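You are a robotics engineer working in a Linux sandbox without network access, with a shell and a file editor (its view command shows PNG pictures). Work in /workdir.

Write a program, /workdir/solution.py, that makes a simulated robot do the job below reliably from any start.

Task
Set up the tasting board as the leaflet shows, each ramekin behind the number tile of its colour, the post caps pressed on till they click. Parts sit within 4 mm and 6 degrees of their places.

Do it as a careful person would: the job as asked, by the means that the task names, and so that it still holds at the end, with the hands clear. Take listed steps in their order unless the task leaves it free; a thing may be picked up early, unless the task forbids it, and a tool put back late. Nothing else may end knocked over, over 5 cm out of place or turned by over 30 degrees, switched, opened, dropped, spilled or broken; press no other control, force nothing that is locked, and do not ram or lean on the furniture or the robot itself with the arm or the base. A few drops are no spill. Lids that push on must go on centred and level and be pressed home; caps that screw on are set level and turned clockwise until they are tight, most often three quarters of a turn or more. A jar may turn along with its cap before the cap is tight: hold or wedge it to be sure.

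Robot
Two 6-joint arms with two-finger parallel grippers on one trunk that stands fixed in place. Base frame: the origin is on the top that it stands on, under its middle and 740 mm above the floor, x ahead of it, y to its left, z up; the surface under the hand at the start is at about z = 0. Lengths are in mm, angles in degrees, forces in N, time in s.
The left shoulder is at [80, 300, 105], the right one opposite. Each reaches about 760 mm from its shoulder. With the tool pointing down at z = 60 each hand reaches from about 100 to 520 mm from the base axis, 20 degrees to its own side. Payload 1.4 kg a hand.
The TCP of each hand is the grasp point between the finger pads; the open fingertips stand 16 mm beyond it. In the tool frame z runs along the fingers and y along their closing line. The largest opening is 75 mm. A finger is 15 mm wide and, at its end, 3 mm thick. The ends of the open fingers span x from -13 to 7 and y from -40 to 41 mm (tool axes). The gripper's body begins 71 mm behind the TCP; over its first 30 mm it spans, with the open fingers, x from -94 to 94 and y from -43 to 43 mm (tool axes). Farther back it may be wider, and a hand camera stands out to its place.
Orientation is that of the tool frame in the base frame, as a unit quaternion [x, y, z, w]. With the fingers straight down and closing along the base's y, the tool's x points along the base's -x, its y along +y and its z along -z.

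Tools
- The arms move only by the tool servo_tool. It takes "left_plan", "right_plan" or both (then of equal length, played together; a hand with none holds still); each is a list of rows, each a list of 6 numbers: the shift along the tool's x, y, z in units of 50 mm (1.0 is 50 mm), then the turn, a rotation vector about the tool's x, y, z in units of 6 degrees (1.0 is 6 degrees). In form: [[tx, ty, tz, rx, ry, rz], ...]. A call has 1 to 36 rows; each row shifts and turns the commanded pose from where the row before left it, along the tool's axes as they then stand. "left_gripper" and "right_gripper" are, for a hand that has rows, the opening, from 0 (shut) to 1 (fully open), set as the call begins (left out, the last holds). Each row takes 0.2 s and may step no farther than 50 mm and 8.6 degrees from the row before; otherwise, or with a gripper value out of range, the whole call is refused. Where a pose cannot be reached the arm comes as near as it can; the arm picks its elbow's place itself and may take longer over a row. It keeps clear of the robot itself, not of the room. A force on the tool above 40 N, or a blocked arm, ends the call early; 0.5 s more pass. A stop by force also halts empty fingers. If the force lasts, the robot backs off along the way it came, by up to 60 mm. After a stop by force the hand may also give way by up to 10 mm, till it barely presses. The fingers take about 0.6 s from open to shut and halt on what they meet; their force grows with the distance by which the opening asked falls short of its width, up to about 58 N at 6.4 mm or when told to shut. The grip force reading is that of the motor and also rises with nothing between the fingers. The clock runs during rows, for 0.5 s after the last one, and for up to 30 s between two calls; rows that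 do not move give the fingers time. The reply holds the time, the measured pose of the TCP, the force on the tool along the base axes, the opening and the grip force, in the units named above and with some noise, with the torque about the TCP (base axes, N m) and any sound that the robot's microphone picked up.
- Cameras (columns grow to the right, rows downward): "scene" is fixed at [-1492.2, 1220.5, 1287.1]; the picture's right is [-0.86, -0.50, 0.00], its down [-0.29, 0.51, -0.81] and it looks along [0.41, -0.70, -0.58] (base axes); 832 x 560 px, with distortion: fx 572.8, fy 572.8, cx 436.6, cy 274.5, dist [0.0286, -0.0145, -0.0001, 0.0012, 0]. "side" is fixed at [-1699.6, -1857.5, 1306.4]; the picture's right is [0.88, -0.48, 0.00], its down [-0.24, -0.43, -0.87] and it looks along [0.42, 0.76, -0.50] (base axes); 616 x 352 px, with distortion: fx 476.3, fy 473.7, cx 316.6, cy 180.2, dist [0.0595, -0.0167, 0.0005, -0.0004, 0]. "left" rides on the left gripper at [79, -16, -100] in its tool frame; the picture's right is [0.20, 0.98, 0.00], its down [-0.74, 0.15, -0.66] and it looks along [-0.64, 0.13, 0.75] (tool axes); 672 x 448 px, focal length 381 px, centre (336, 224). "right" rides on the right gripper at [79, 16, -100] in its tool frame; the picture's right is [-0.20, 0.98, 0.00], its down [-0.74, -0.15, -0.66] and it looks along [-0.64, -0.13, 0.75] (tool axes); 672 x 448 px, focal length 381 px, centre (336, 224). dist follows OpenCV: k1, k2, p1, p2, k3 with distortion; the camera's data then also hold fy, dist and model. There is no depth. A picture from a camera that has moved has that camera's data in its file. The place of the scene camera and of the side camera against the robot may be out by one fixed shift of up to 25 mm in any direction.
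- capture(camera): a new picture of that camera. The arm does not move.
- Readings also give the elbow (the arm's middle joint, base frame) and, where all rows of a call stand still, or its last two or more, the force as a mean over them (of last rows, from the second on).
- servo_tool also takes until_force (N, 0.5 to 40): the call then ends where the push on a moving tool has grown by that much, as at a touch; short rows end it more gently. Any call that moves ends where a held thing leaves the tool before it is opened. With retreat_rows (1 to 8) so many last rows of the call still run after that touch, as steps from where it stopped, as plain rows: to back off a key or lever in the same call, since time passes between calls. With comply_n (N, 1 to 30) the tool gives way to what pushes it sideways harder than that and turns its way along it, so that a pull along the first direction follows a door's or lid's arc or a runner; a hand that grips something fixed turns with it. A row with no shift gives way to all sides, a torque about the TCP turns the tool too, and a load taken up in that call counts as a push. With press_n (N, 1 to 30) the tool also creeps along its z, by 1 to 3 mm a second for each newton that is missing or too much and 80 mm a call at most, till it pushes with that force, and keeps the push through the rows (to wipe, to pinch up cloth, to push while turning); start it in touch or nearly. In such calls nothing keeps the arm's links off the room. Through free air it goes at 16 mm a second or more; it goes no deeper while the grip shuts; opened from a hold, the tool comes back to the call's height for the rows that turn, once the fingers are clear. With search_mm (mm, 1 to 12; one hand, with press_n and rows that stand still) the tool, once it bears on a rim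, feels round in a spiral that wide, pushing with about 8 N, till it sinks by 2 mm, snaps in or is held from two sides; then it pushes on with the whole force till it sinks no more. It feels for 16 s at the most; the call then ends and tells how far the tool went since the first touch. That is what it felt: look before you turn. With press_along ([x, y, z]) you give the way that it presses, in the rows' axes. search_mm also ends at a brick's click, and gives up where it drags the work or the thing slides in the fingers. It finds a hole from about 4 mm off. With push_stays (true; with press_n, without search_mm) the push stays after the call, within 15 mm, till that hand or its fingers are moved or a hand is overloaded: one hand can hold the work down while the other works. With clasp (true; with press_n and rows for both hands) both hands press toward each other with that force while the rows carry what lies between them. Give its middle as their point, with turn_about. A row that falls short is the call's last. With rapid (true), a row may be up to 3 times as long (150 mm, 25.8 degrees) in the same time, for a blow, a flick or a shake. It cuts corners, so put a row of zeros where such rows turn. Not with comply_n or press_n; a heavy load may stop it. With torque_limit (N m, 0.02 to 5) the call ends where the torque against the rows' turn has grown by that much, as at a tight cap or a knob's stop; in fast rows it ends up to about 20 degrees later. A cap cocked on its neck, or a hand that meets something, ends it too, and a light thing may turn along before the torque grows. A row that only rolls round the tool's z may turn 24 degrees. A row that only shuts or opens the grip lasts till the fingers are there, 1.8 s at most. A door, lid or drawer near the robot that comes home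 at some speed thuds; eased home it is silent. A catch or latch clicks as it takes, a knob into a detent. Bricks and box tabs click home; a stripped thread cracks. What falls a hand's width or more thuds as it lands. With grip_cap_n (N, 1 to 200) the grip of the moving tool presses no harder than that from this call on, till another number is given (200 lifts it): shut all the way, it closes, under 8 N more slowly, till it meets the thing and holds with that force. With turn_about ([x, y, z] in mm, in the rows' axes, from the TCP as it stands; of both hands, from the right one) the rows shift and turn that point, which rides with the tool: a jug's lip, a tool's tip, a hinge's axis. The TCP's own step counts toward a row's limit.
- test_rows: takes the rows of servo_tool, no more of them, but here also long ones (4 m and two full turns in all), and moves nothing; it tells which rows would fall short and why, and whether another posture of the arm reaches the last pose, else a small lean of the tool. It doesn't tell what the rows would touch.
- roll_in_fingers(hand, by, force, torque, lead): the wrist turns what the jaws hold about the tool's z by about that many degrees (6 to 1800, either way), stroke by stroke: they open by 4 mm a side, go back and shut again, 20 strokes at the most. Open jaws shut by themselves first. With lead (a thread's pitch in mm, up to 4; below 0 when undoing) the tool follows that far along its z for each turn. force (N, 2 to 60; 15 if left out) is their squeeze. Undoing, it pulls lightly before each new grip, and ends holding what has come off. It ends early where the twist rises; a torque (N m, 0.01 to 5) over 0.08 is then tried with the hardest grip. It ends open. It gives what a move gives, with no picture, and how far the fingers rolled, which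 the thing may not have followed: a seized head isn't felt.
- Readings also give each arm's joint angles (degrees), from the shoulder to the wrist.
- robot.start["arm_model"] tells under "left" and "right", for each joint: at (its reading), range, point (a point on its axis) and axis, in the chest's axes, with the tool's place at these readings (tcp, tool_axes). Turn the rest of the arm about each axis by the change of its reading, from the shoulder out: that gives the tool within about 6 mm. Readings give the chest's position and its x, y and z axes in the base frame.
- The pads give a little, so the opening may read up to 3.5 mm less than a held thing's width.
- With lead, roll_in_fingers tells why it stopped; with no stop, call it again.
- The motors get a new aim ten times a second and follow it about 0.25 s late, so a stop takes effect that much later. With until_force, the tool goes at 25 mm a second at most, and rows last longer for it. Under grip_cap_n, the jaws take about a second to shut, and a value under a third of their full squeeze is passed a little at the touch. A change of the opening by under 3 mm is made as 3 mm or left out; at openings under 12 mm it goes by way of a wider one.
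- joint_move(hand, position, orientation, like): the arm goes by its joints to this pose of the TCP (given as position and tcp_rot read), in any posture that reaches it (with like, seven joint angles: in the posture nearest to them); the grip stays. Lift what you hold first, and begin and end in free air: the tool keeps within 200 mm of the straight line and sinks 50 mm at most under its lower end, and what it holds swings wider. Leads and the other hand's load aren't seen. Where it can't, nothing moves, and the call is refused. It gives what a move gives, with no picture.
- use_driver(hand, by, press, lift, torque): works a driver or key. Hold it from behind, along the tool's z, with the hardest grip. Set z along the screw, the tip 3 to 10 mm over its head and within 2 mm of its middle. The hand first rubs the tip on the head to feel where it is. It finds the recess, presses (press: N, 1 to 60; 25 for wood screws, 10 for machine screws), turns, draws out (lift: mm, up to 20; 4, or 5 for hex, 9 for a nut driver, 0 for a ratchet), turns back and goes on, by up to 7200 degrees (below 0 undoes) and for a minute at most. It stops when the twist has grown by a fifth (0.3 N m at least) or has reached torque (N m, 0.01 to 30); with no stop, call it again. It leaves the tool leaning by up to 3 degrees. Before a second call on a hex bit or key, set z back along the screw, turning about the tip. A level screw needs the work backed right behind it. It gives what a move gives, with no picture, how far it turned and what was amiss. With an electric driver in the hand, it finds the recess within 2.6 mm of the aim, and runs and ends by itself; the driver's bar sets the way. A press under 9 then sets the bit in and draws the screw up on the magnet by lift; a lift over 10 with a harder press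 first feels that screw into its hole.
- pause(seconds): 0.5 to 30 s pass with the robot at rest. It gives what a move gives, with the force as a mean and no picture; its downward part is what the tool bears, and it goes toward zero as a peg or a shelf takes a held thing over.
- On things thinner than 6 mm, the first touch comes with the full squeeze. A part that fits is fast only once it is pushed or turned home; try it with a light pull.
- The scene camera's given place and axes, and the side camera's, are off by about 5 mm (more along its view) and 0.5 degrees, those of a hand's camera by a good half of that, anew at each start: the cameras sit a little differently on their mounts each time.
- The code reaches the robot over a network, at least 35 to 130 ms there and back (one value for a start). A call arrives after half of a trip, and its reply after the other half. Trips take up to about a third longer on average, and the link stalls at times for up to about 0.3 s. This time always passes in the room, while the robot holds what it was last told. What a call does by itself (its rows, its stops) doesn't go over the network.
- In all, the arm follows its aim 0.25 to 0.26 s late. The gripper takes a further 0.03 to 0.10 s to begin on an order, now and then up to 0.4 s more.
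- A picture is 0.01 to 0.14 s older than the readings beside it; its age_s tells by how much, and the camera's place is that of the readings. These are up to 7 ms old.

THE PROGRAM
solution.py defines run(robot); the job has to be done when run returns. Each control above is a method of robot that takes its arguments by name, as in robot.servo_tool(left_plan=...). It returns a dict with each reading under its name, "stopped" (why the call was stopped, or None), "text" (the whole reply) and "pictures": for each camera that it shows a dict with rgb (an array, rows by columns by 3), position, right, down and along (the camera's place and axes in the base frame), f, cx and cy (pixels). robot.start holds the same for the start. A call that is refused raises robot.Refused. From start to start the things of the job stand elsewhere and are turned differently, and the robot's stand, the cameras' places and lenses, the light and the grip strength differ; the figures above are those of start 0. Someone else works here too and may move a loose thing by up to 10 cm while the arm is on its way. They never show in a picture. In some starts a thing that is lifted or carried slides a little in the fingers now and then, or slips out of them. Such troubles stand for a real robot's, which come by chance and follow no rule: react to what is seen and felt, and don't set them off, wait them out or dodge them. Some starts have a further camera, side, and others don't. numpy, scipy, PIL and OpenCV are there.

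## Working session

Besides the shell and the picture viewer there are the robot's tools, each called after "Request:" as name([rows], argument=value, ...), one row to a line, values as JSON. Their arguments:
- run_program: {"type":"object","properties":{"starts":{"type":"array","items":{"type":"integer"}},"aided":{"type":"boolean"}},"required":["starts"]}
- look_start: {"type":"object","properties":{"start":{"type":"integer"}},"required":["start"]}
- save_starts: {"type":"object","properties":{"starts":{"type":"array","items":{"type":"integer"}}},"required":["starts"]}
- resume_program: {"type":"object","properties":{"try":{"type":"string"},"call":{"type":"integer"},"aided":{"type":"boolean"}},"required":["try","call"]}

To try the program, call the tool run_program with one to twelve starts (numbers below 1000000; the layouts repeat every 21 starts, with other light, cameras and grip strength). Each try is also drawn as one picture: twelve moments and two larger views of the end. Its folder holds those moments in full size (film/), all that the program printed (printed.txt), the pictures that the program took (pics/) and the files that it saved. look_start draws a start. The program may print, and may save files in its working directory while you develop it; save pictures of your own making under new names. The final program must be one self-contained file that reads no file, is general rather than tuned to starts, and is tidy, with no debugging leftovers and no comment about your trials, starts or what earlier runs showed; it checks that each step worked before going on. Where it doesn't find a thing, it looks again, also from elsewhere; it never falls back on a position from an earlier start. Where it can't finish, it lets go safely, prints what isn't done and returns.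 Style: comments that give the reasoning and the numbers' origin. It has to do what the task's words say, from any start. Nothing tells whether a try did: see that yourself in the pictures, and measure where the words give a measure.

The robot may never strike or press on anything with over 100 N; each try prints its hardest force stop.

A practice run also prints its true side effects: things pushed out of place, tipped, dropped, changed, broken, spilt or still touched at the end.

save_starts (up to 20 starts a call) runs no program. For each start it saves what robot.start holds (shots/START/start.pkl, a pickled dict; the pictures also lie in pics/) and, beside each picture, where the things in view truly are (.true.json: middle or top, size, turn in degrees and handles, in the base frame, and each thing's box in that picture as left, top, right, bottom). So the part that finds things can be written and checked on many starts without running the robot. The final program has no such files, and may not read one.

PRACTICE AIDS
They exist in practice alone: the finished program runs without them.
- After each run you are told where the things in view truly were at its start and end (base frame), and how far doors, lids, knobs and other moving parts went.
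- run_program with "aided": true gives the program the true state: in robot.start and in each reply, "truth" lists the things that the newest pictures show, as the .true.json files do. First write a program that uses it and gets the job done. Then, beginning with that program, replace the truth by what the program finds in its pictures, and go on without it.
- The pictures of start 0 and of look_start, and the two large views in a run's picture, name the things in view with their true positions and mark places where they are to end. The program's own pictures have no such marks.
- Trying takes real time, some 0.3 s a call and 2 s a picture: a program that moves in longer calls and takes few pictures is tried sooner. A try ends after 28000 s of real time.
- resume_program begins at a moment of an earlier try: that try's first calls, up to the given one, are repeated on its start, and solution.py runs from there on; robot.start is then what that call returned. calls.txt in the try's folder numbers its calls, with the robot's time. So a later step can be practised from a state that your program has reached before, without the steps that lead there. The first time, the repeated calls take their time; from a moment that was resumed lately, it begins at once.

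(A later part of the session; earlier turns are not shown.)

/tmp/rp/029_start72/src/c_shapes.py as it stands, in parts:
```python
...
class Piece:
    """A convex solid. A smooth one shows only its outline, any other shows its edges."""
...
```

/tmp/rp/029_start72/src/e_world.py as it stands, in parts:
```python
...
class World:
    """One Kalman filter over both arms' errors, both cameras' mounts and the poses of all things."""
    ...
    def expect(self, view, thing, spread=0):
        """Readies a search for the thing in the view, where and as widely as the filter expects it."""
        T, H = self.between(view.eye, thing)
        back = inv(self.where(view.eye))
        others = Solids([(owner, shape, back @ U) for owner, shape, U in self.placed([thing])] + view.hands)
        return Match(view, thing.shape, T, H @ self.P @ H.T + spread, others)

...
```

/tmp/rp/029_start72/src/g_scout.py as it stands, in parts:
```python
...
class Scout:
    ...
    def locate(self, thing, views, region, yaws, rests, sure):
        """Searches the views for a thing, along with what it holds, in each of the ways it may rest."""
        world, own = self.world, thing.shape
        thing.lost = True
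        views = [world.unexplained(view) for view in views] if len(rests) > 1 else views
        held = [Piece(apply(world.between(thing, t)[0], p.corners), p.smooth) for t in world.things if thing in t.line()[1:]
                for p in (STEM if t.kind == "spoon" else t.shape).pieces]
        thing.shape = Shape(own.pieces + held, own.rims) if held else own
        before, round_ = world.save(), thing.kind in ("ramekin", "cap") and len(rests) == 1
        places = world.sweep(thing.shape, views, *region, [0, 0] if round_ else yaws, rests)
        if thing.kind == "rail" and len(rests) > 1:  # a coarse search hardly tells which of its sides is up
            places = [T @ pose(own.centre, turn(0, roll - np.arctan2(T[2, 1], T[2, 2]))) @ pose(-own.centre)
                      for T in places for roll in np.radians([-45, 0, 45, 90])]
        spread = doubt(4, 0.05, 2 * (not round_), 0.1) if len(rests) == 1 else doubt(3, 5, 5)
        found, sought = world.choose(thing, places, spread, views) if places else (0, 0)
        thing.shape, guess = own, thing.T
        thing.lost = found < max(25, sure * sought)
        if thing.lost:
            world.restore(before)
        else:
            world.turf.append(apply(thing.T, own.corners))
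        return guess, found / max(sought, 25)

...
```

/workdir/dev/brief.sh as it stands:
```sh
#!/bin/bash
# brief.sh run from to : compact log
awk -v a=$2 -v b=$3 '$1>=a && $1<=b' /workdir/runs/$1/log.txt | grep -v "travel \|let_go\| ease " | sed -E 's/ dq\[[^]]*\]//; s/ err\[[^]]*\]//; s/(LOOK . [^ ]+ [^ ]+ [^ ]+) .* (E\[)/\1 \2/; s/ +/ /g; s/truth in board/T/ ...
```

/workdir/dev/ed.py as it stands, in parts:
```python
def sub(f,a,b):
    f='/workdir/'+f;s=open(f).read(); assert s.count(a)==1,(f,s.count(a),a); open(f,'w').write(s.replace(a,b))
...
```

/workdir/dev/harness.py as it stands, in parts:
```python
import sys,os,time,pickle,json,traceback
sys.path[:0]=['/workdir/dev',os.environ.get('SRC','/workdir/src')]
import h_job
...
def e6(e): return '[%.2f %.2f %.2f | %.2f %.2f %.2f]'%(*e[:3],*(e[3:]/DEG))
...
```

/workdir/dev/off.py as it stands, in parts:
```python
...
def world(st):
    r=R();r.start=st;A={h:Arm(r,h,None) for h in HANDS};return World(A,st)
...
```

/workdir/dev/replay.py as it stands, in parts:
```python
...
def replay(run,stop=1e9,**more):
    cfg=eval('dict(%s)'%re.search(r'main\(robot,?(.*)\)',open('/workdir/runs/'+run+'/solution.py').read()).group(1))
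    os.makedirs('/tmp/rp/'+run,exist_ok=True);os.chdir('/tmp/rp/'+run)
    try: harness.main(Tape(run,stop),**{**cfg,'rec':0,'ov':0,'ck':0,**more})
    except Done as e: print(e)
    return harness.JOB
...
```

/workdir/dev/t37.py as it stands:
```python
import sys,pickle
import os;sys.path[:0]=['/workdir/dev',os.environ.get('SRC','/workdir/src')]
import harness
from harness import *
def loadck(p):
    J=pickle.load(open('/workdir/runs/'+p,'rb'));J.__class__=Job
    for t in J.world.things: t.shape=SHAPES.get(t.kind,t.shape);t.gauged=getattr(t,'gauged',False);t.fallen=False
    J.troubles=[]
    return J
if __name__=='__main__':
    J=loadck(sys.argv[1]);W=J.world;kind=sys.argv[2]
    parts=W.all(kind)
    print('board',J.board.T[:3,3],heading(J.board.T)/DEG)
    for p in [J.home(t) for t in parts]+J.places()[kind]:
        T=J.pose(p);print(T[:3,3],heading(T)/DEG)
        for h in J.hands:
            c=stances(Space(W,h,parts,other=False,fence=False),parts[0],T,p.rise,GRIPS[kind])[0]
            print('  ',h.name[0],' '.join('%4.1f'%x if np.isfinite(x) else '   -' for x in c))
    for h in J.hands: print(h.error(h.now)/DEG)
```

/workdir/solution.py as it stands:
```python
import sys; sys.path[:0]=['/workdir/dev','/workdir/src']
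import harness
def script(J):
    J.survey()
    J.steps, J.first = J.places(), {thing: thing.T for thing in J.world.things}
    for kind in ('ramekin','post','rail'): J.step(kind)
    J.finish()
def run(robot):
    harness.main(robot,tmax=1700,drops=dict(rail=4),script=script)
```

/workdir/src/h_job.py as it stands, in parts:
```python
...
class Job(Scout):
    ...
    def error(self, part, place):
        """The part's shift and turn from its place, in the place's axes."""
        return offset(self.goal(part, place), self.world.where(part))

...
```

View /workdir/view/a.jpg

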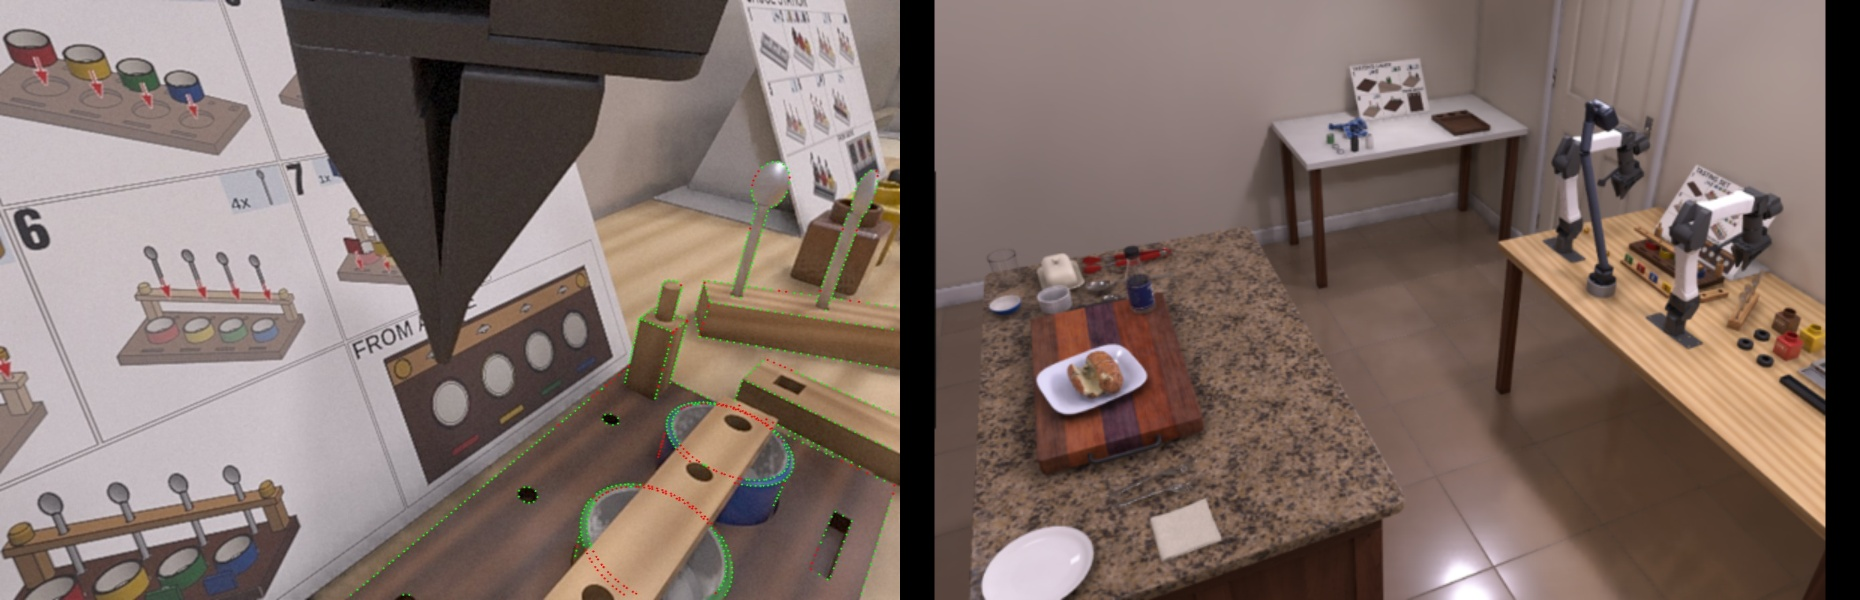

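```bash
cd /workdir && sed -n 1,235p src/c_shapes.py; grep -n "leaflet" src/*.py | cut -c1-170
```

```text
from a_geom import *
from functools import cached_property
from scipy.spatial import ConvexHull


# ---------------------------------------------------------------- shapes

def along(a, b, step):
    """Points from a to b, about step apart, and the vector from each to the next."""
    n = max(1, int(round(np.linalg.norm(b - a) / step)))
    return a + (b - a) * (np.arange(n)[:, None] + 0.5) / n, np.tile((b - a) / n, (n, 1))


def ring(radius, n):
    angle = (np.arange(n) + 0.5) * 2 * np.pi / n
    return radius * np.stack([np.cos(angle), np.sin(angle), 0 * angle], -1)


def oblong(x, y):
    return np.array([[-x, -y, 0], [x, -y, 0], [x, y, 0], [-x, y, 0]]) / 2


class Piece:
    """A convex solid. A smooth one shows only its outline, any other shows its edges."""

    def __init__(self, corners, smooth=False):
        self.corners, self.smooth = np.array(corners, float), smooth
        self.centre = (self.corners.min(0) + self.corners.max(0)) / 2
        self.radius = np.linalg.norm(self.corners - self.centre, axis=1).max()
        self.edges = []  # start, end and the normals of the two faces that meet there
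        if smooth:
            normals = np.vstack([ring(1, 12) @ turn(2, 15 * DEG), [[0, 0, 1], [0, 0, -1]]])
        else:
            hull = ConvexHull(self.corners)
            faces = hull.equations[:, :3]
            normals = np.unique(faces.round(4) + 0.0, axis=0)
            for i, others in enumerate(hull.neighbors):
                for k, j in enumerate(others):
                    if i < j and faces[i] @ faces[j] < 0.97:
                        self.edges.append((*self.corners[np.delete(hull.simplices[i], k)], faces[i], faces[j]))
        self.planes = np.column_stack([normals, -(self.corners @ normals.T).max(0)])

    def skin(self, step):
        """Points all over the surface, about step apart."""
        low, high = self.corners.min(0), self.corners.max(0)
        axes = [np.linspace(a, b, int(np.ceil((b - a) / step)) + 1) for a, b in zip(low, high)]
        points = np.stack(np.meshgrid(*axes), -1).reshape(-1, 3)
        points = points[np.abs((points @ self.planes[:, :3].T + self.planes[:, 3]).max(1)) < 0.6 * step]
        for _ in range(4):
            gap = points @ self.planes[:, :3].T + self.planes[:, 3]
            points = points - self.planes[gap.argmax(1), :3] * gap.max(1)[:, None]
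        points = np.vstack([along(a, b, step)[0] for a, b, _, _ in self.edges] + [points])
        points = points[np.unique(np.round(points / (0.7 * step)), axis=0, return_index=True)[1]]
        return points if self.smooth else np.vstack([self.corners, points])


def box(x, y, z):
    """A block between the given bounds; a single number stands for a centred length."""
    x, y, z = [(-s / 2, s / 2) if np.isscalar(s) else s for s in (x, y, z)]
    return Piece([[a, b, c] for a in x for b in y for c in z])


def lathe(profile):
    """The solid that a profile of (radius, height) sweeps about z."""
    return Piece(np.vstack([ring(r, 48) + [0, 0, z] for r, z in profile]), smooth=True)


def rim(loop, at, wall=0, frame=np.eye(4)):
    """The edges of a loop that lies level in that frame. With wall 1 or -1 they only count where
    the wall below them, facing out or in, is seen as well."""
    loop, up = apply(frame, loop + at), frame[:3, 2]
    return [(a, b, up, wall * unit(np.cross(b - a, up)) if wall else up)
            for a, b in zip(loop, np.roll(loop, -1, 0))]


class Solids:
    """Placed shapes, for asking what they hide and how near things come to them."""

    def __init__(self, placed):
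        centres, radii, planes = [], [], []
        for _, shape, T in placed:
            back = inv(T)
            for piece in shape.pieces:
                centres.append(apply(T, piece.centre))
                radii.append(piece.radius)
                planes.append(np.resize(piece.planes @ back, (14, 4)))
        self.centres, self.radii = np.reshape(centres, (-1, 3)), np.array(radii)
        self.planes = np.reshape(planes, (-1, 14, 4))

    def bar(self, solids, grow=0):
        """Adds solids, given by their planes, that are in the way but hide nothing."""
        for planes in solids:
            self.planes = np.vstack([self.planes, [np.resize(planes, (14, 4)) - [0, 0, 0, grow]]])

    def hide(self, eye, points, grow, skip=None):
        """Which points lie behind a solid that is grown by that many mm."""
        hidden = np.zeros(len(points), bool)
        if not len(points):
            return hidden
        rays = points - eye
        to = self.centres - eye
        share = (to @ rays.T / (rays * rays).sum(1)).clip(0, 1)
        near = ((to * to).sum(1)[:, None] - 2 * share * (to @ rays.T) + share ** 2 * (rays * rays).sum(1)
                < (self.radii[:, None] + abs(grow) + 1) ** 2)
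        if skip is not None:
            near &= ~skip
        for k in np.flatnonzero(near.any(1)):
            planes, which = self.planes[k], near[k] & ~hidden
            start, rate = planes[:, :3] @ eye + planes[:, 3] - grow, rays[which] @ planes[:, :3].T
            cut = -start / np.where(np.abs(rate) < 1e-9, 1e-9, rate)
            enter = np.where(rate <= -1e-9, cut, 0).max(1).clip(0, None)
            hidden[which] = enter < np.where(rate > -1e-9, cut, 1).min(1).clip(None, 1)
        return hidden

    def gap(self, points):
        """How far each point is at least from each solid (solids x points); negative inside."""
        return (self.planes @ np.column_stack([points, np.ones(len(points))]).T).max(1)

    def gaps(self, shape, T, reach):
        """For each pose of a shape, how far it stays from all the solids, up to reach."""
        least = np.full(len(T), float(reach))
        near = self.gap(T[:, :3, :3] @ shape.centre + T[:, :3, 3]) < shape.radius + reach
        solid, which = np.nonzero(near)
        patches, middles, sizes = shape.skin
        for batch in batches(np.arange(len(solid)), 20000 // len(patches)):
            planes = self.planes[solid[batch]] @ T[which[batch]]
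            pair, patch = np.nonzero((planes @ middles.T).max(1) < sizes + reach)
            np.minimum.at(least, which[batch][pair], (planes[pair] @ patches[patch]).max(1).min(1))
        return least


class Shape:
    """Convex pieces, and rims (of holes, say) that lie on the first of them."""

    def __init__(self, pieces, rims=(), step=6):
        self.pieces, self.rims, self.step = pieces, rims, step
        self.corners = np.vstack([p.corners for p in pieces])
        self.centre = (self.corners.min(0) + self.corners.max(0)) / 2
        self.radius = np.linalg.norm(self.corners - self.centre, axis=1).max()
        lines = [([e], i, True) for i, p in enumerate(pieces) for e in p.edges] + [(r, 0, False) for r in rims]
        rows = [np.zeros((0, 15))]
        for number, (edges, piece, border) in enumerate(lines):
            for a, b, one, other in edges:
                points, steps = along(a, b, 1.0)
                rows.append(np.hstack([points, steps, np.tile([*one, *other, number, piece, border], (len(points), 1))]))
        self.marks, self.lines = np.vstack(rows), len(lines)
        self.solid, self.glimpses = Solids([(None, self, np.eye(4))]), {}

    @cached_property
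    def surface(self):
        return np.vstack([p.skin(self.step) for p in self.pieces])

    @cached_property
    def skin(self):
        """Points of the surface in patches of 16 neighbours, with each patch's middle and radius."""
        todo, patches = [self.surface], []
        while todo:
            points = todo.pop()
            if len(points) > 16:
                points = points[np.argsort(points[:, np.ptp(points, axis=0).argmax()])]
                todo += np.split(points, [16 * ((len(points) + 31) // 32)])
            else:
                patches.append(np.resize(np.column_stack([points, np.ones(len(points))]), (16, 4)))
        middles = (np.min(patches, 1) + np.max(patches, 1)) / 2
        return np.swapaxes(patches, 1, 2), middles, np.linalg.norm(patches - middles[:, None], axis=2).max(1)

    def outline(self, eye, f, px):
        """What an eye at that place sees of the shape, about px pixels apart: points, directions
        and the line that each belongs to."""
        m = self.marks
        ray = unit(eye - m[:, :3])
        one, other = (ray * m[:, 6:9]).sum(1), (ray * m[:, 9:12]).sum(1)
        crease, border = np.minimum(one, other) > 0.1, (one * other < 0) & (m[:, 14] > 0)
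        rows = [m[crease | border][:, [0, 1, 2, 3, 4, 5, 12, 13]]]
        for i, piece in enumerate(self.pieces):
            if piece.smooth:
                ahead = unit(piece.centre - eye)
                side = unit(np.cross(ahead, [0.01, 0.02, 1]))
                seen = (piece.corners - eye) @ np.array([side, np.cross(ahead, side), ahead]).T
                hull = cv2.convexHull((1000 * seen[:, :2] / seen[:, 2:]).astype(np.float32), returnPoints=False)[:, 0]
                loop = piece.corners[np.append(hull, hull[0])]
                run = np.append(0, np.linalg.norm(np.diff(loop, axis=0), axis=1).cumsum())
                stops = np.linspace(0, run[-1], int(run[-1] / 0.7) + 2)
                loop = np.column_stack([np.interp(stops, run, c) for c in loop.T])
                steps = np.diff(loop, axis=0)
                quarter = np.round(np.arctan2(steps @ side, steps @ np.cross(ahead, side)) / (np.pi / 2)) % 4
                rows.append(np.column_stack([loop[:-1] + steps / 2, steps, self.lines + 4 * i + quarter,
                                             np.full(len(steps), i)]))
        m = np.vstack(rows)
        ray = m[:, :3] - eye
        length = np.linalg.norm(np.cross(m[:, 3:6], ray), axis=1) / (ray * ray).sum(1) * f
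        m = m[np.diff(np.floor(length.cumsum() / px), prepend=0) > 0]
        m = m[~self.solid.hide(eye, m[:, :3], 0.2, m[:, 7] == np.arange(len(self.pieces))[:, None])]
        return m[:, :3], unit(m[:, 3:6]), m[:, 6].astype(int)

    def glimpse(self, eyes, count):
        """That many outline points and directions for each eye, cached by the way it looks."""
        keys, which = np.unique(np.round(unit(eyes - self.centre) * 4) @ [1, 9, 81], return_inverse=True)
        for k, key in enumerate(keys):
            if (key, count) not in self.glimpses:
                eye = self.centre + 400 * unit(eyes[which == k] - self.centre).mean(0)
                points, directions, lines = self.outline(eye, 380, 2)
                run = np.cumsum(np.bincount(lines)[lines] ** -0.5)  # short lines tell the most
                chosen = np.searchsorted(run, (np.arange(count) + 0.5) / count * run[-1])
                self.glimpses[key, count] = np.hstack([points, directions])[chosen].astype(np.float32)
        return np.array([self.glimpses[key, count] for key in keys])[which]


# All sizes are in mm and were measured by fitting edges in calibrated pictures. Each thing's origin
# lies in the middle of its foot; x is its length (to the robot's right on the board), z is up.
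BOARD_TOP = 24
COLUMNS = (-114, -38, 38, 114)  # of recesses, slots and spoon holes
POST_X, RAIL_Y, RECESS_Y, SLOT_Y = 156, 52, -6, -56
BOWL = pose([0, -1.85, 114.5], turn(0, 90 * DEG))  # a spoon's bowl is half an ellipsoid, hollow towards -y
OVAL = ring(1, 48) * [12, 16.85, 0]
SHEET = pose(R=turn(0, 62 * DEG))  # the leaflet is an A3 sheet that leans back, with a dark panel low on the right
SHAPES = {
    "board": Shape([box(348, 140, (0, BOARD_TOP))],
                   [rim(ring(27.75, 48), (x, RECESS_Y, BOARD_TOP), -1) for x in COLUMNS]
                   + [rim(oblong(41, 7), (x, SLOT_Y, BOARD_TOP)) for x in COLUMNS]
                   + [rim(ring(4.6, 24), (x, RAIL_Y, BOARD_TOP)) for x in COLUMNS]
                   + [rim(oblong(14.6, 14.6), (x, RAIL_Y, BOARD_TOP)) for x in (-POST_X, POST_X)]),
    "rail": Shape([box(344, 24, (0.2, 11.8))],
                  [rim(ring(4.9 if x in COLUMNS else 5.5, 24), (x, 0, 5.8), 0, pose([0, 0, 6], turn(0, face)))
                   for x in (-POST_X, *COLUMNS, POST_X) for face in (0, np.pi)]),
    "post": Shape([box(19.7, 19.7, (14, 62.9)), box(13.8, 13.8, (0, 14.5)), lathe([(5, 62), (5, 84.6), (3.9, 85.8)])]),
    "cap": Shape([lathe([(10, 0), (10.3, 0.7), (10.3, 13), (9, 15.4), (5.5, 17.1), (0.1, 17.8)])]),
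    "ramekin": Shape([lathe([(26.3, 32.4), (27.15, 33.2), (26.1, 34.1)]), lathe([(24.8, 0), (26.45, 1.5), (26.45, 32.8)])],
                     [rim(ring(24.95, 48), (0, 0, 34.2))]),
    "spoon": Shape([Piece(apply(BOWL, np.vstack([OVAL * np.cos(a) - [0, 0, 5.45 * np.sin(a)] for a in np.linspace(0, 1.5, 7)])), True),
                    lathe([(4, 0), (4, 100.6)])], [rim(OVAL, (0, 0, 0), 1, BOWL)]),
    "tile": Shape([box(39.4, 5.5, (0, 35.9))]),
    "post stand": Shape([box(115.7, 35.8, (0, 19.8))]),
    "spoon stand": Shape([box(224.3, 40, (0, 32))], [rim(ring(4.6, 24), (x, 0, 32)) for x in (-90, -30, 30, 90)]),
    "tile stand": Shape([box(270.5, 29.8, (0, 13.6))]),
src/c_shapes.py:216:SHEET = pose(R=turn(0, 62 * DEG))  # the leaflet is an A3 sheet that leans back, with a dark panel low on the right
src/c_shapes.py:236:    "leaflet": Shape([Piece(apply(SHEET, box(420, (0, 297), (-0.6, 0)).corners))],
src/e_world.py:9:# The leaflet's print and a ramekin's lip have lines close together, which are easily mixed up.
src/e_world.py:10:TRUST = {"leaflet": 0.02, "ramekin": 0.3}
src/e_world.py:276:        be right on the leaflet is printed there."""
src/e_world.py:277:        leaflet = self.all("leaflet")
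src/e_world.py:278:        ground, sheet = Solids(self.placed(leaflet)), Solids([(t, t.shape, t.T) for t in leaflet])
src/f_plan.py:22:        self.solids.bar(Solids([(t, t.shape, t.T) for t in world.all("leaflet") if t.lost]).planes)
src/g_scout.py:17:    SURE = {"board": 0.6, "leaflet": 0.5, "ramekin": 0.6, "cap": 0.85, "rail": 0.81, "tile stand": 0.76, "spoon": 0.55}
src/g_scout.py:102:        for thing, shape, T in world.placed(world.all("leaflet")):
src/g_scout.py:320:        leaflet = world.add(Thing("leaflet", self.board.T @ pose([0, 72, 0])), doubt(10, 0.05, 3, 0.1))
src/g_scout.py:321:        views = self.find(leaflet, views, behind, heading(self.board.T) + np.radians([-15, 15]))
src/g_scout.py:414:# The leaflet has red with tile 1 on the left, then yellow with 2, green with 3 and blue with 4.
src/h_job.py:60:        """The leaflet's steps, in its order."""
```

```bash
cd /workdir && for s in 68 109; do grep "TRUE\| at \[" runs/030_start$s/log.txt | tail -2; done; grep FINAL runs/030_start105/log.txt; grep -h "TRUE rail" runs/030*/log.txt | cut -c1-120
```

```text
236     at [308.11  57.2    6.22] axis [-0.01  0.    1.  ]
259     at [326.06  55.05   6.17] axis [-0.01  0.    1.  ]
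207     TRUE rail [-10.23 -85.25   6.  ] yaw 1.0 tilt 0 est [-10.74 -86.     6.35] 0.2 axis [-0.   -0.01  1.  ]
207     at [356.46 194.08   6.3 ] axis [-0.01  0.    1.  ]
292       TRUE rail [  -8.65 -343.71    6.  ] yaw 12.0 tilt 0 est [  -6.83 -344.62    6.87] 11.9 axis [-0.  0.  1.]
313     TRUE rail [-130.08 -361.86    6.  ] yaw 62.0 tilt 180 est [-128.36 -362.78    6.72] 62.8 axis [0. 0. 1.]
338     TRUE rail [-107.22 -206.21   25.  ] yaw 65.0 tilt 92 est [-105.71 -206.94   25.27] 65.3 axis [ 0.91 -0.42 -0.04]
361     TRUE rail [ -94.73 -195.58   21.  ] yaw 33.0 tilt 93 est [ -93.65 -195.64   20.98] -146.7 axis [-0.55  0.83  0.0
385     TRUE rail [ -48.82 -128.66   42.  ] yaw 35.0 tilt 163 est [ -47.76 -128.65   42.18] -145.0 axis [-0.04 -0.28  0.
224     TRUE rail [-40.02 -94.84   6.  ] yaw 1.0 tilt 0 est [-40.13 -93.99   6.29] -179.5 axis [-0.   -0.01  1.  ]
252     TRUE rail [ -39.99 -118.89   12.  ] yaw 0.0 tilt 90 est [  21.6  -158.3    74.07] -179.9 axis [-0. -0.  1.]
260     TRUE rail [ -39.99 -118.89   12.  ] yaw 0.0 tilt 90 est [ -40.16 -118.34   12.31] -0.2 axis [-0.   -1.   -0.01]
283     TRUE rail [-66.19 -91.34   6.  ] yaw 2.0 tilt 0 est [-66.69 -90.79   6.36] -178.1 axis [ 0. -0.  1.]
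306     TRUE rail [  -6.17 -120.05   21.  ] yaw -23.0 tilt 11 est [  -5.8  -120.42   21.08] -22.8 axis [ 0.01 -0.18  0.9
254     TRUE rail [ 50.86 -92.6    6.  ] yaw -4.0 tilt 180 est [ 50.82 -92.98   6.2 ] 176.3 axis [-0.   -0.01  1.  ]
282     TRUE rail [ 5.04 -5.16 56.  ] yaw 0.0 tilt 180 est [ 5.12 -5.15 56.33] -179.8 axis [ 0.   -0.01  1.  ]
314     TRUE rail [-2.71 35.34 36.  ] yaw 0.0 tilt 90 est [-2.9  34.89 36.06] 0.3 axis [ 0.01 -1.   -0.  ]
346     TRUE rail [  48.91 -222.02    6.  ] yaw 1.0 tilt 0 est [  50.17 -211.57   13.74] 0.4 axis [ 0.01 -0.81 -0.58]
352     TRUE rail [  48.91 -222.02    6.  ] yaw 1.0 tilt 0 est [  49.47 -222.63    6.2 ] 0.8 axis [0. 0. 1.]
237     TRUE rail [  78.89 -105.21    6.  ] yaw 173.0 tilt 180 est [  78.32 -105.26    6.25] -7.3 axis [-0.   -0.01  1. 
264     TRUE rail [  63.41 -171.43   33.  ] yaw 164.0 tilt 171 est [  62.51 -171.56   32.78] -16.5 axis [ 0.14 -0.06  0.
290     TRUE rail [ 43.48 -98.44   6.  ] yaw 175.0 tilt 180 est [ 43.18 -99.09   6.33] -5.5 axis [ 0.   -0.01  1.  ]
317     TRUE rail [-17.89 -84.17  12.  ] yaw 180.0 tilt 90 est [-19.17 -83.74  12.07] 0.0 axis [ 0.   -1.   -0.02]
211       TRUE rail [  59.98 -133.65    6.  ] yaw -2.0 tilt 0 est [  61.61 -133.61    6.15] -1.9 axis [ 0. -0.  1.]
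232     TRUE rail [ 55.93 -90.67   6.  ] yaw -2.0 tilt 0 est [ 57.34 -90.43   6.25] 177.9 axis [-0.   -0.01  1.  ]
269     TRUE rail [ 157.86 -141.35    6.  ] yaw 0.0 tilt 0 est [ 159.07 -140.77    6.15] 0.1 axis [ 0. -0.  1.]
292     TRUE rail [126.56 -55.15  30.  ] yaw 0.0 tilt 0 est [127.14 -53.88  30.23] 179.9 axis [ 0.   -0.01  1.  ]
219     TRUE rail [-125.47 -232.16    6.  ] yaw -11.0 tilt 0 est [-82.4  -75.36 115.86] -5.2 axis [-0.04 -0.02  1.  ]
227     TRUE rail [-125.47 -232.16    6.  ] yaw -11.0 tilt 0 est [-127.05 -231.44    6.65] 168.8 axis [ 0. -0.  1.]
282     TRUE rail [-15.46 111.22   6.  ] yaw 3.0 tilt 0 est [-14.87 111.55   5.95] -177.1 axis [0. 0. 1.]
308     TRUE rail [-6.68 98.77  6.  ] yaw 4.0 tilt 0 est [-6.07 99.26  6.19] 3.5 axis [ 0. -0.  1.]
207     TRUE rail [-10.23 -85.25   6.  ] yaw 1.0 tilt 0 est [-10.74 -86.     6.35] 0.2 axis [-0.   -0.01  1.  ]
213     TRUE rail [ -36.5  -106.06    6.  ] yaw 0.0 tilt 180 est [ -36.28 -105.96    6.18] 179.6 axis [-0. -0.  1.]
213     TRUE rail [-45.  -6.  56.] yaw 0.0 tilt 0 est [-105.29  183.17   49.95] 158.1 axis [0.1  0.69 0.72]
271       TRUE rail [-45.  -6.  56.] yaw 0.0 tilt 0 est [-108.84  174.83   54.93] 160.7 axis [0.09 0.7  0.71]
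283     TRUE rail [-45.  -6.  56.] yaw 0.0 tilt 0 est [-108.75  174.84   54.9 ] 160.7 axis [0.09 0.7  0.71]
```

```bash
cd /workdir && cat dev/t74.py; ls runs/030_start71/ck | tr '\n' ' '; cat > dev/t84.py <<'E'
import sys;sys.path.insert(0,'/workdir/dev')
import replay,harness
from harness import *
old=World.choose
def ch(s,thing,places,spread,views):
    r=old(s,thing,places,spread,views)
    if harness.R.n>40: print(harness.R.n,thing.kind,np.round(r),thing.T[:3,3],[int(s.expect(v,thing).sought) for v in views],flush=True)
    return r
World.choose=ch
replay.replay(sys.argv[1],int(sys.argv[2]))
E
SRC=/workdir/runs/030_start71/src OMP_NUM_THREADS=1 timeout 500 python3 dev/t84.py 030_start71 214
```

```text
from t37 import *
import resource
C=[('60',274,6,[-41.6,-248.8,6],0),('60',297,6,[-12.6,-88.3,12],90),('61',252,6,[77.7,-114.2,6],0),('63',325,8,[13.4,-4.9,56],0),('63',358,16,[5.7,33.5,36],90),('65',298,8,[-126.4,-160.8,13],133),('57',243,6,[-11,-109,6],0)]
reach=int(sys.argv[1])
for s,n,k,c,tilt in C[int(sys.argv[2]):int(sys.argv[3])]:
  for m in (1,2,3):
    import gc;J=W=p=views=None;gc.collect();J=loadck('028_start%s/ck/%ds.pkl'%(s,n));W=J.world;p=W.all('rail')[0]
    views=J.views[-k//2:][:m] if m<3 else J.views[-2:];t0=time.time();cw=apply(J.board.T,c);r=reach if m<3 else 28
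    T,share=J.locate(p,views,cw[:2]+(20 if m<3 else 4)+np.array([[-r,-r],[r,r]]),[-np.pi,np.pi],rests(p),0.1)
    print(s,n,m,'share %.2f'%share,'err',apply(inv(J.board.T)@T,p.shape.centre)-c,'tilt %.0f'%(np.arccos(T[2,2])/DEG),tilt,'t %.0f'%(time.time()-t0),'MB',resource.getrusage(0).ru_maxrss//1024,flush=True)
030.pkl 054.pkl 081.pkl 104.pkl 130.pkl 153.pkl 184.pkl 213.pkl 213s.pkl 218.pkl 223.pkl 227.pkl 236.pkl 243.pkl 249.pkl 271s.pkl 283s.pkl Traceback (most recent call last):
  File "/workdir/dev/t84.py", line 10, in <module>
    replay.replay(sys.argv[1],int(sys.argv[2]))
    ~~~~~~~~~~~~~^^^^^^^^^^^^^^^^^^^^^^^^^^^^^^
  File "/workdir/dev/replay.py", line 26, in replay
    cfg=eval('dict(%s)'%re.search(r'main\(robot,?(.*)\)',open('/workdir/runs/'+run+'/solution.py').read()).group(1))
  File "<string>", line 1, in <module>
NameError: name 'script' is not defined
```

```bash
cd /workdir && sed -i "s/    cfg=eval('dict(%s)'%re.search/    script=None;cfg=eval('dict(%s)'%re.search/" dev/replay.py; for s in 71 101; do SRC=/workdir/runs/030_start71/src OMP_NUM_THREADS=1 timeout 550 python3 dev/t84.py 030_start$s 262 > /tmp/o$s.txt 2>&1 & done; wait; cat /tmp/o71.txt /tmp/o101.txt
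```

```text
205 rail [ 48. 177.] [ 0. 52. 85.] [131, 132]
207 rail [30. 35.] [554.77 107.52  72.19] [37]
211 rail [0 0] [577.39 110.91  21.87] [0, 0]
213 rail [46. 53.] [546.61 132.12  45.9 ] [27, 29, 39]
255 rail [40. 75.] [620.62 310.1   19.85] [69]
257 rail [41. 77.] [554.17   7.11  58.56] [67, 10]
259 rail [40. 54.] [524.99   2.71  74.82] [0, 0, 53]
261 rail [ 59. 115.] [563.52  59.41  67.79] [18, 2, 70, 45]
stop
220 rail [ 89. 109.] [406.91 136.35   0.45] [109]
224 rail [260. 277.] [407.33 136.73   0.09] [129, 148]
244 rail [69. 79.] [401.01 218.03  10.8 ] [79]
248 rail [147. 207.] [412.06 214.49  12.12] [123, 83]
250 rail [223. 323.] [412.05 214.59  12.15] [125, 83, 114]
252 rail [294. 436.] [400.68 218.13  12.08] [124, 79, 115, 116]
254 rail [ 81. 102.] [390.8  143.48  11.46] [102]
256 rail [179. 199.] [378.13 145.5   12.26] [101, 98]
260 rail [261. 299.] [389.61 141.83  12.19] [127, 171]
stop
```

```bash
cd /workdir && python3 - <<'E'
import sys;sys.path.insert(0,'dev')
from ed import *
sub('src/c_shapes.py','''    """A convex solid. A smooth one shows only its outline, any other shows its edges."""

    def __init__(self, corners, smooth=False):''','''    """A convex solid. A smooth one shows only its outline, any other shows its edges, unless it is
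    only there to keep room free."""

    def __init__(self, corners, smooth=False, room=False):''')
sub('src/c_shapes.py','''if i < j and faces[i] @ faces[j] < 0.97:''','''if i < j and faces[i] @ faces[j] < 0.97 and not room:''')
sub('src/c_shapes.py','''SHAPES = {
''','''PROP = Piece([[x, y, z] for x in (-210, 210) for y, z in ((2, 0), (141, 0), (141, 262))], room=True)  # what holds it up
SHAPES = {
''')
sub('src/c_shapes.py','''(-0.6, 0)).corners))],''','''(-0.6, 0)).corners)), PROP],''')
sub('src/g_scout.py','''        thing.lost = found < max(25, sure * sought)
''','''        thing.lost = found < max(60 if thing.kind == "rail" else 25, sure * sought)  # a short piece of rail fits any line
''')
E
cd dev; for c in $(ls ../runs/030_start105/ck | grep -v s.pkl | tail -6); do python3 - $c <<'E'
import sys
from t37 import *
J=loadck('030_start105/ck/'+sys.argv[1])
print(sys.argv[1],[e6(J.error(t,t.seat)) for t in J.world.things if t.seat and t.kind!='ramekin'])
E
done; bash brief.sh 030_start105 300 350 170 | grep -v "follow"
```

```text
200.pkl ['[-0.03 -0.05 0.03 | 0.68 -0.12 0.80]', '[0.16 -0.11 0.06 | 0.40 0.01 -0.13]']
211.pkl ['[-0.05 -0.07 -0.00 | 0.81 0.06 0.54]', '[0.16 -0.10 0.04 | 0.19 0.08 0.17]']
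232.pkl ['[0.10 0.13 -0.04 | 0.95 0.29 -9.44]', '[0.17 -0.12 0.03 | 0.12 0.78 0.45]']
269.pkl ['[0.12 0.15 -0.05 | 0.92 0.31 -9.43]', '[1.04 -0.25 0.38 | 0.03 -0.56 0.07]']
292.pkl ['[0.16 0.17 -0.06 | 0.65 0.89 -9.35]', '[1.01 -0.19 0.40 | -0.15 -0.65 0.12]']
348.pkl ['[-0.62 0.43 0.02 | 0.01 0.01 -0.09]', '[-0.04 -0.17 0.33 | -0.13 0.22 -9.69]', '[0.93 -0.26 0.38 | -0.17 -0.53 -0.21]']
303 LOOK l board:62/65 ramekin2:65/73 postS:13/22 E[3.17 -0.38 28.05 | 1.05 -0.74 0.63] sig[0.42 0.47 0.26]
303 T [ -3.66 53.02 108. ] yaw 1.0 est [ -3.09 52.49 108.05]
305 LOOK l board:57/59 ramekin2:64/71 ramekin1:58/66 E[0.16 1.25 26.28 | 0.05 0.09 -0.10] sig[0.4 0.51 0.29]
305 T [ -0.96 50.63 106. ] yaw 0.0 est [ -0.17 50.75 106.28]
305 watch left rail at[ 0. 52. 74.] 22
307 LOOK r post:81/97 post:40/56 board:46/47 E[0.55 1.25 26.04 | -0.05 0.10 -0.00] sig[0.3 0.17 0.19]
307 T [ -0.96 50.63 106. ] yaw 0.0 est [ -0.56 50.75 106.04]
308 peck left rail at[ 0. 52. 74.] 22
310 peck -> False
311 peck left rail at[ 0. 52. 74.] 22
314 LOOK l board:58/60 ramekin1:65/78 ramekin2:60/69 E[2.38 1.02 13.34 | 0.31 -3.27 -0.81] sig[0.45 0.46 0.31]
314 T [-2.94 50.91 93. ] yaw -1.0 est [-2.04 51.01 93.33]
314 peck -> False
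321 peck left rail at[ 0. 52. 74.] 22
322 peck -> False
325 LOOK l board:66/67 ramekin2:57/70 ramekin3:44/65 E[2.12 -0.98 27.35 | -0.40 -0.05 0.20] sig[0.37 0.38 0.35]
325 T [ -1.68 52.75 107. ] yaw 0.0 est [ -2.11 52.94 107.35]
325 watch left rail at[ 0. 52. 74.] 22
327 LOOK r post:71/87 board:55/55 cap:56/56 E[1.58 -0.97 27.12 | -0.47 -0.08 0.10] sig[0.4 0.25 0.28]
327 T [ -1.68 52.75 107. ] yaw 0.0 est [ -1.57 52.92 107.12]
331 peck left rail at[ 0. 52. 74.] 22
334 LOOK l board:49/52 ramekin1:60/71 ramekin2:53/67 E[1.16 -1.35 14.69 | 0.34 -2.77 -0.90] sig[0.36 0.36 0.32]
334 T [ 0.44 53.46 95. ] yaw -1.0 est [-0.87 53.39 94.68]
334 peck -> False
339 peck left rail at[ 0. 52. 74.] 22
341 LOOK l board:47/49 ramekin1:56/70 ramekin2:49/65 E[0.99 -0.59 10.31 | 0.92 -1.54 -0.54] sig[0.34 0.37 0.31]
341 T [ 0.31 52.47 90. ] yaw -1.0 est [-0.83 52.69 90.3 ]
341 peck -> True
343 l push 4 F [0 0 7] E[-0.29 2.18 -1.08 | 0.11 -0.06 0.06]
345 LOOK l board:46/49 post:40/43~ ramekin1:57/70 E[-0.29 0.80 0.36 | -0.14 0.00 0.05] sig[0.37 0.52 0.32]
345 T [ 2.15 51.2 80. ] yaw 0.0 est [ 0.29 51.19 80.36]
346 l grip (39,) -> 39.2 F [3 0 2] E[0.00 -0.00 -0.00 | -0.00 0.00 0.00]
348 LOOK l rail:104/112 board:51/52 post:23/26 E[-0.62 0.43 0.02 | 0.01 0.01 -0.09] sig[0.27 0.32 0.11]
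348 T [ 2.15 51.2 80. ] yaw 0.0 est [ 0.61 51.57 80.02]
348 ==== PLAN rail t=782 real=1563 wait=1328 pics=92
348 finish
348 make_room left
349 make_room right
350 END t=792 real=1573 wait=1339 pics=92
```

```bash
cd /workdir && sed -n 1,94p src/a_geom.py; sed -n 1,35p src/e_world.py; sed -n 94,204p src/e_world.py
```

```text
import cv2
import numpy as np
from scipy.spatial.transform import Rotation

DEG = np.pi / 180
HANDS = ("left", "right")


# ---------------------------------------------------------------- poses and the arm's geometry

def turn(axis, angle):
    """Rotation matrices about the coordinate axis 0, 1 or 2, for one angle or an array of them."""
    angle = np.asarray(angle, float)
    i, j = (axis + 1) % 3, (axis + 2) % 3
    R = np.zeros(angle.shape + (3, 3))
    R[..., axis, axis] = 1
    R[..., i, i] = R[..., j, j] = np.cos(angle)
    R[..., j, i] = np.sin(angle)
    R[..., i, j] = -R[..., j, i]
    return R


def pose(p=(0, 0, 0), R=np.eye(3)):
    p = np.asarray(p, float)
    T = np.zeros(np.broadcast_shapes(p.shape[:-1], R.shape[:-2]) + (4, 4))
    T[..., :3, :3], T[..., :3, 3], T[..., 3, 3] = R, p, 1
    return T


def flat(x, y, z=0.0, yaw=0.0):
    return pose([x, y, z], turn(2, yaw))


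def inv(T):
    R = np.swapaxes(T[..., :3, :3], -1, -2)
    return pose(-(R @ T[..., :3, 3:])[..., 0], R)


def apply(T, points):
    return np.asarray(points, float) @ T[:3, :3].T + T[:3, 3]


def shifted(T, by):
    T = np.array(T)
    T[..., :3, 3] += by
    return T


def rotvec(R):
    return Rotation.from_matrix(R).as_rotvec()


def twist(x):
    """The small motion (shift, rotation vector) as a pose."""
    return pose(x[..., :3], Rotation.from_rotvec(x[..., 3:]).as_matrix())


def offset(A, B):
    """The small motion that takes the pose A to B, in A's axes."""
    step = inv(A) @ B
    return np.concatenate([step[..., :3, 3], rotvec(step[..., :3, :3])], -1)


def adjoint(T):
    """Carries a small motion from the frame T to the frame that T is given in."""
    A = np.zeros((6, 6))
    A[:3, :3] = A[3:, 3:] = T[:3, :3]
    A[:3, 3:] = np.cross(T[:3, 3], T[:3, :3].T).T
    return A


def unit(v):
    v = np.asarray(v, float)
    return v / np.maximum(np.linalg.norm(v, axis=-1, keepdims=True), 1e-9)


def batches(rows, most):
    """The rows in equal batches of at most that many."""
    return np.array_split(rows, 1 + (len(rows) - 1) // most) if len(rows) else []


def heading(T):
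    return np.arctan2(T[1, 0], T[0, 0])


def pointing(yaw, pitch, roll=0.0):
    """Tool axes: fingers down, then tipped forward by pitch and swung to the bearing yaw."""
    return turn(2, yaw) @ turn(1, np.pi - np.asarray(pitch)) @ turn(2, roll)


class Chain:
    """One arm: a vertical axis, three parallel pitch axes, then wrist yaw and roll, which meet."""

    USED = [0, 1, 3, 4, 5, 6]  # the third of the seven readings is a dummy
from d_sight import *
from b_arm import Arm
from copy import copy
from scipy.spatial import KDTree


# ---------------------------------------------------------------- knowing where everything is

# The leaflet's print and a ramekin's lip have lines close together, which are easily mixed up.
TRUST = {"leaflet": 0.02, "ramekin": 0.3}


def doubt(shift, tilt, spin, lift=None):
    """Covariance of a pose from standard deviations: sideways and upward in mm, turns in degrees."""
    return np.diag(np.square([shift, shift, shift if lift is None else lift, tilt * DEG, tilt * DEG, spin * DEG]))


def carried(spread, T):
    """A covariance as it is seen from the pose T."""
    return adjoint(inv(T)) @ spread @ adjoint(inv(T)).T


class Thing:
    """Something with a pose T relative to its parent (None for the table), refined by the filter."""

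    def __init__(self, kind, T, parent=None):
        self.kind, self.T, self.parent, self.shape = kind, T, parent, SHAPES.get(kind)
        self.slots, self.colour, self.lost, self.fallen, self.gauged = None, None, False, False, False
        self.seat, self.misses = None, 0  # its final place once it is there; looks in a row that missed it

    def line(self):
        """The thing itself and all that it rests on or hangs from."""
        return [self] + (self.parent.line() if isinstance(self.parent, Thing) else [])


class World:
    """One Kalman filter over both arms' errors, both cameras' mounts and the poses of all things."""

    def __init__(self, arms, start):
        self.P, self.errors, self.things, self.hands = np.zeros((0, 0)), np.zeros(0), [], {}
        self.rng = np.random.default_rng(1)
        self.turf = []  # the corners of things where they were found
        self.remainders = [self.grow(np.zeros((6, 6))) for _ in range(24)]  # of the latest views
        for name, arm in arms.items():
            hand = self.hands[name] = Hand(self, arm)
            mount = inv(arm.chain.fk(arm.q)) @ View(start["pictures"][name], name).told
            hand.camera = self.add(Thing("camera", mount, hand), doubt(2.0, 0.25, 0.25, 3.2))
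            # Whatever the errors are, the fingertips lie within some millimetres of their reading.
            self.measure(None, hand, arm.chain.fk(arm.q), np.diag([4.0 ** -2] * 3 + [0] * 3))

    def grow(self, spread):
        n, k = len(self.P), len(spread)
        self.P = np.block([[self.P, np.zeros((n, k))], [np.zeros((k, n)), spread]])
        self.errors = np.append(self.errors, np.zeros(k))
        return np.arange(n, n + k)

    def add(self, thing, spread):
        thing.slots = self.grow(spread)
        self.things.append(thing)
        return thing

    def reset(self, thing, spread):
        self.P[thing.slots], self.P[:, thing.slots] = 0, 0
        self.loosen(thing, spread)

    def loosen(self, thing, spread):
        self.P[np.ix_(thing.slots, thing.slots)] += spread

    def save(self):
        return self.P.copy(), self.errors.copy(), [(t, t.T) for t in self.things]

    def restore(self, saved):
        self.P, self.errors = saved[0].copy(), saved[1].copy()
        for thing, T in saved[2]:
            thing.T = T

    def all(self, kind):
        return [t for t in self.things if t.kind == kind]

    def where(self, thing):
        if thing is None:
            return np.eye(4)
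        return thing.fk(thing.true()) if thing.kind == "hand" else self.where(thing.parent) @ thing.T

    def sensitivity(self, thing):
        """How the thing moves about the base's origin with each of the filter's unknowns."""
        if thing is None:
            return np.zeros((6, len(self.P)))
        S = self.sensitivity(thing.parent)
        if thing.kind == "hand":
            screws = adjoint(thing.parent.T) @ thing.chain.screws(thing.true())
            S[:, thing.slots] = np.tile(screws, 4) * thing.now.ravel()
        else:
            S[:, thing.slots] = adjoint(self.where(thing))
        return S

    def between(self, frame, thing):
        """The thing's pose in that frame, and how it moves, in its own axes, with the unknowns."""
        T = self.where(thing)
        return inv(self.where(frame)) @ T, adjoint(inv(T)) @ (self.sensitivity(thing) - self.sensitivity(frame))

    def attach(self, thing, parent):
        """From now on the thing moves with that parent; where it is, and how surely, stays."""
        thing.T, H = self.between(parent, thing)
        thing.parent = parent
        self.P[thing.slots] = H @ self.P
        self.P[:, thing.slots] = self.P @ H.T

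    def measure(self, frame, thing, T, information, pull=np.zeros(6)):
        """Takes in that the thing was found at T in that frame."""
        total = np.zeros(len(self.P))
        for _ in range(3):
            expected, H = self.between(frame, thing)
            gain = self.P @ H.T @ np.linalg.inv(information @ H @ self.P @ H.T + np.eye(6))
            change = gain @ (information @ (offset(expected, T) + H @ total) + pull) - total
            self.errors += change
            for other in self.things:
                other.T = other.T @ twist(change[other.slots])
            total += change
            if np.abs(change).max() < 0.3:
                break
        self.P -= gain @ information @ (H @ self.P)
        self.P = (self.P + self.P.T) / 2

    def moved(self, hand, q):
        """New joint readings: backlash follows the motion, and the remainder is partly forgotten."""
        step = q - hand.q
        hand.play = (hand.play + step / (0.15 * DEG)).clip(-1, 1)
        keep = np.exp(-np.abs(step) / (8 * DEG) - np.abs(step).max() / (30 * DEG) - 0.02)
        slots = hand.slots[18:]
        self.errors[slots] *= keep
        self.P[slots] *= keep[:, None]
        self.P[:, slots] *= keep
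        self.P[slots, slots] += (1 - keep ** 2) * Hand.SIGMAS[3] ** 2
        hand.q, hand.now = q.copy(), hand.factors(q)

    def placed(self, without=()):
        return [(t, t.shape, self.where(t)) for t in self.things
                if t.shape and t not in without and not any(u.lost for u in t.line())]

    def load(self, hand):
        return next((t for t in self.things if t.shape and t.parent is hand), None)

    def other(self, hand):
        return next(h for h in self.hands.values() if h is not hand)
```

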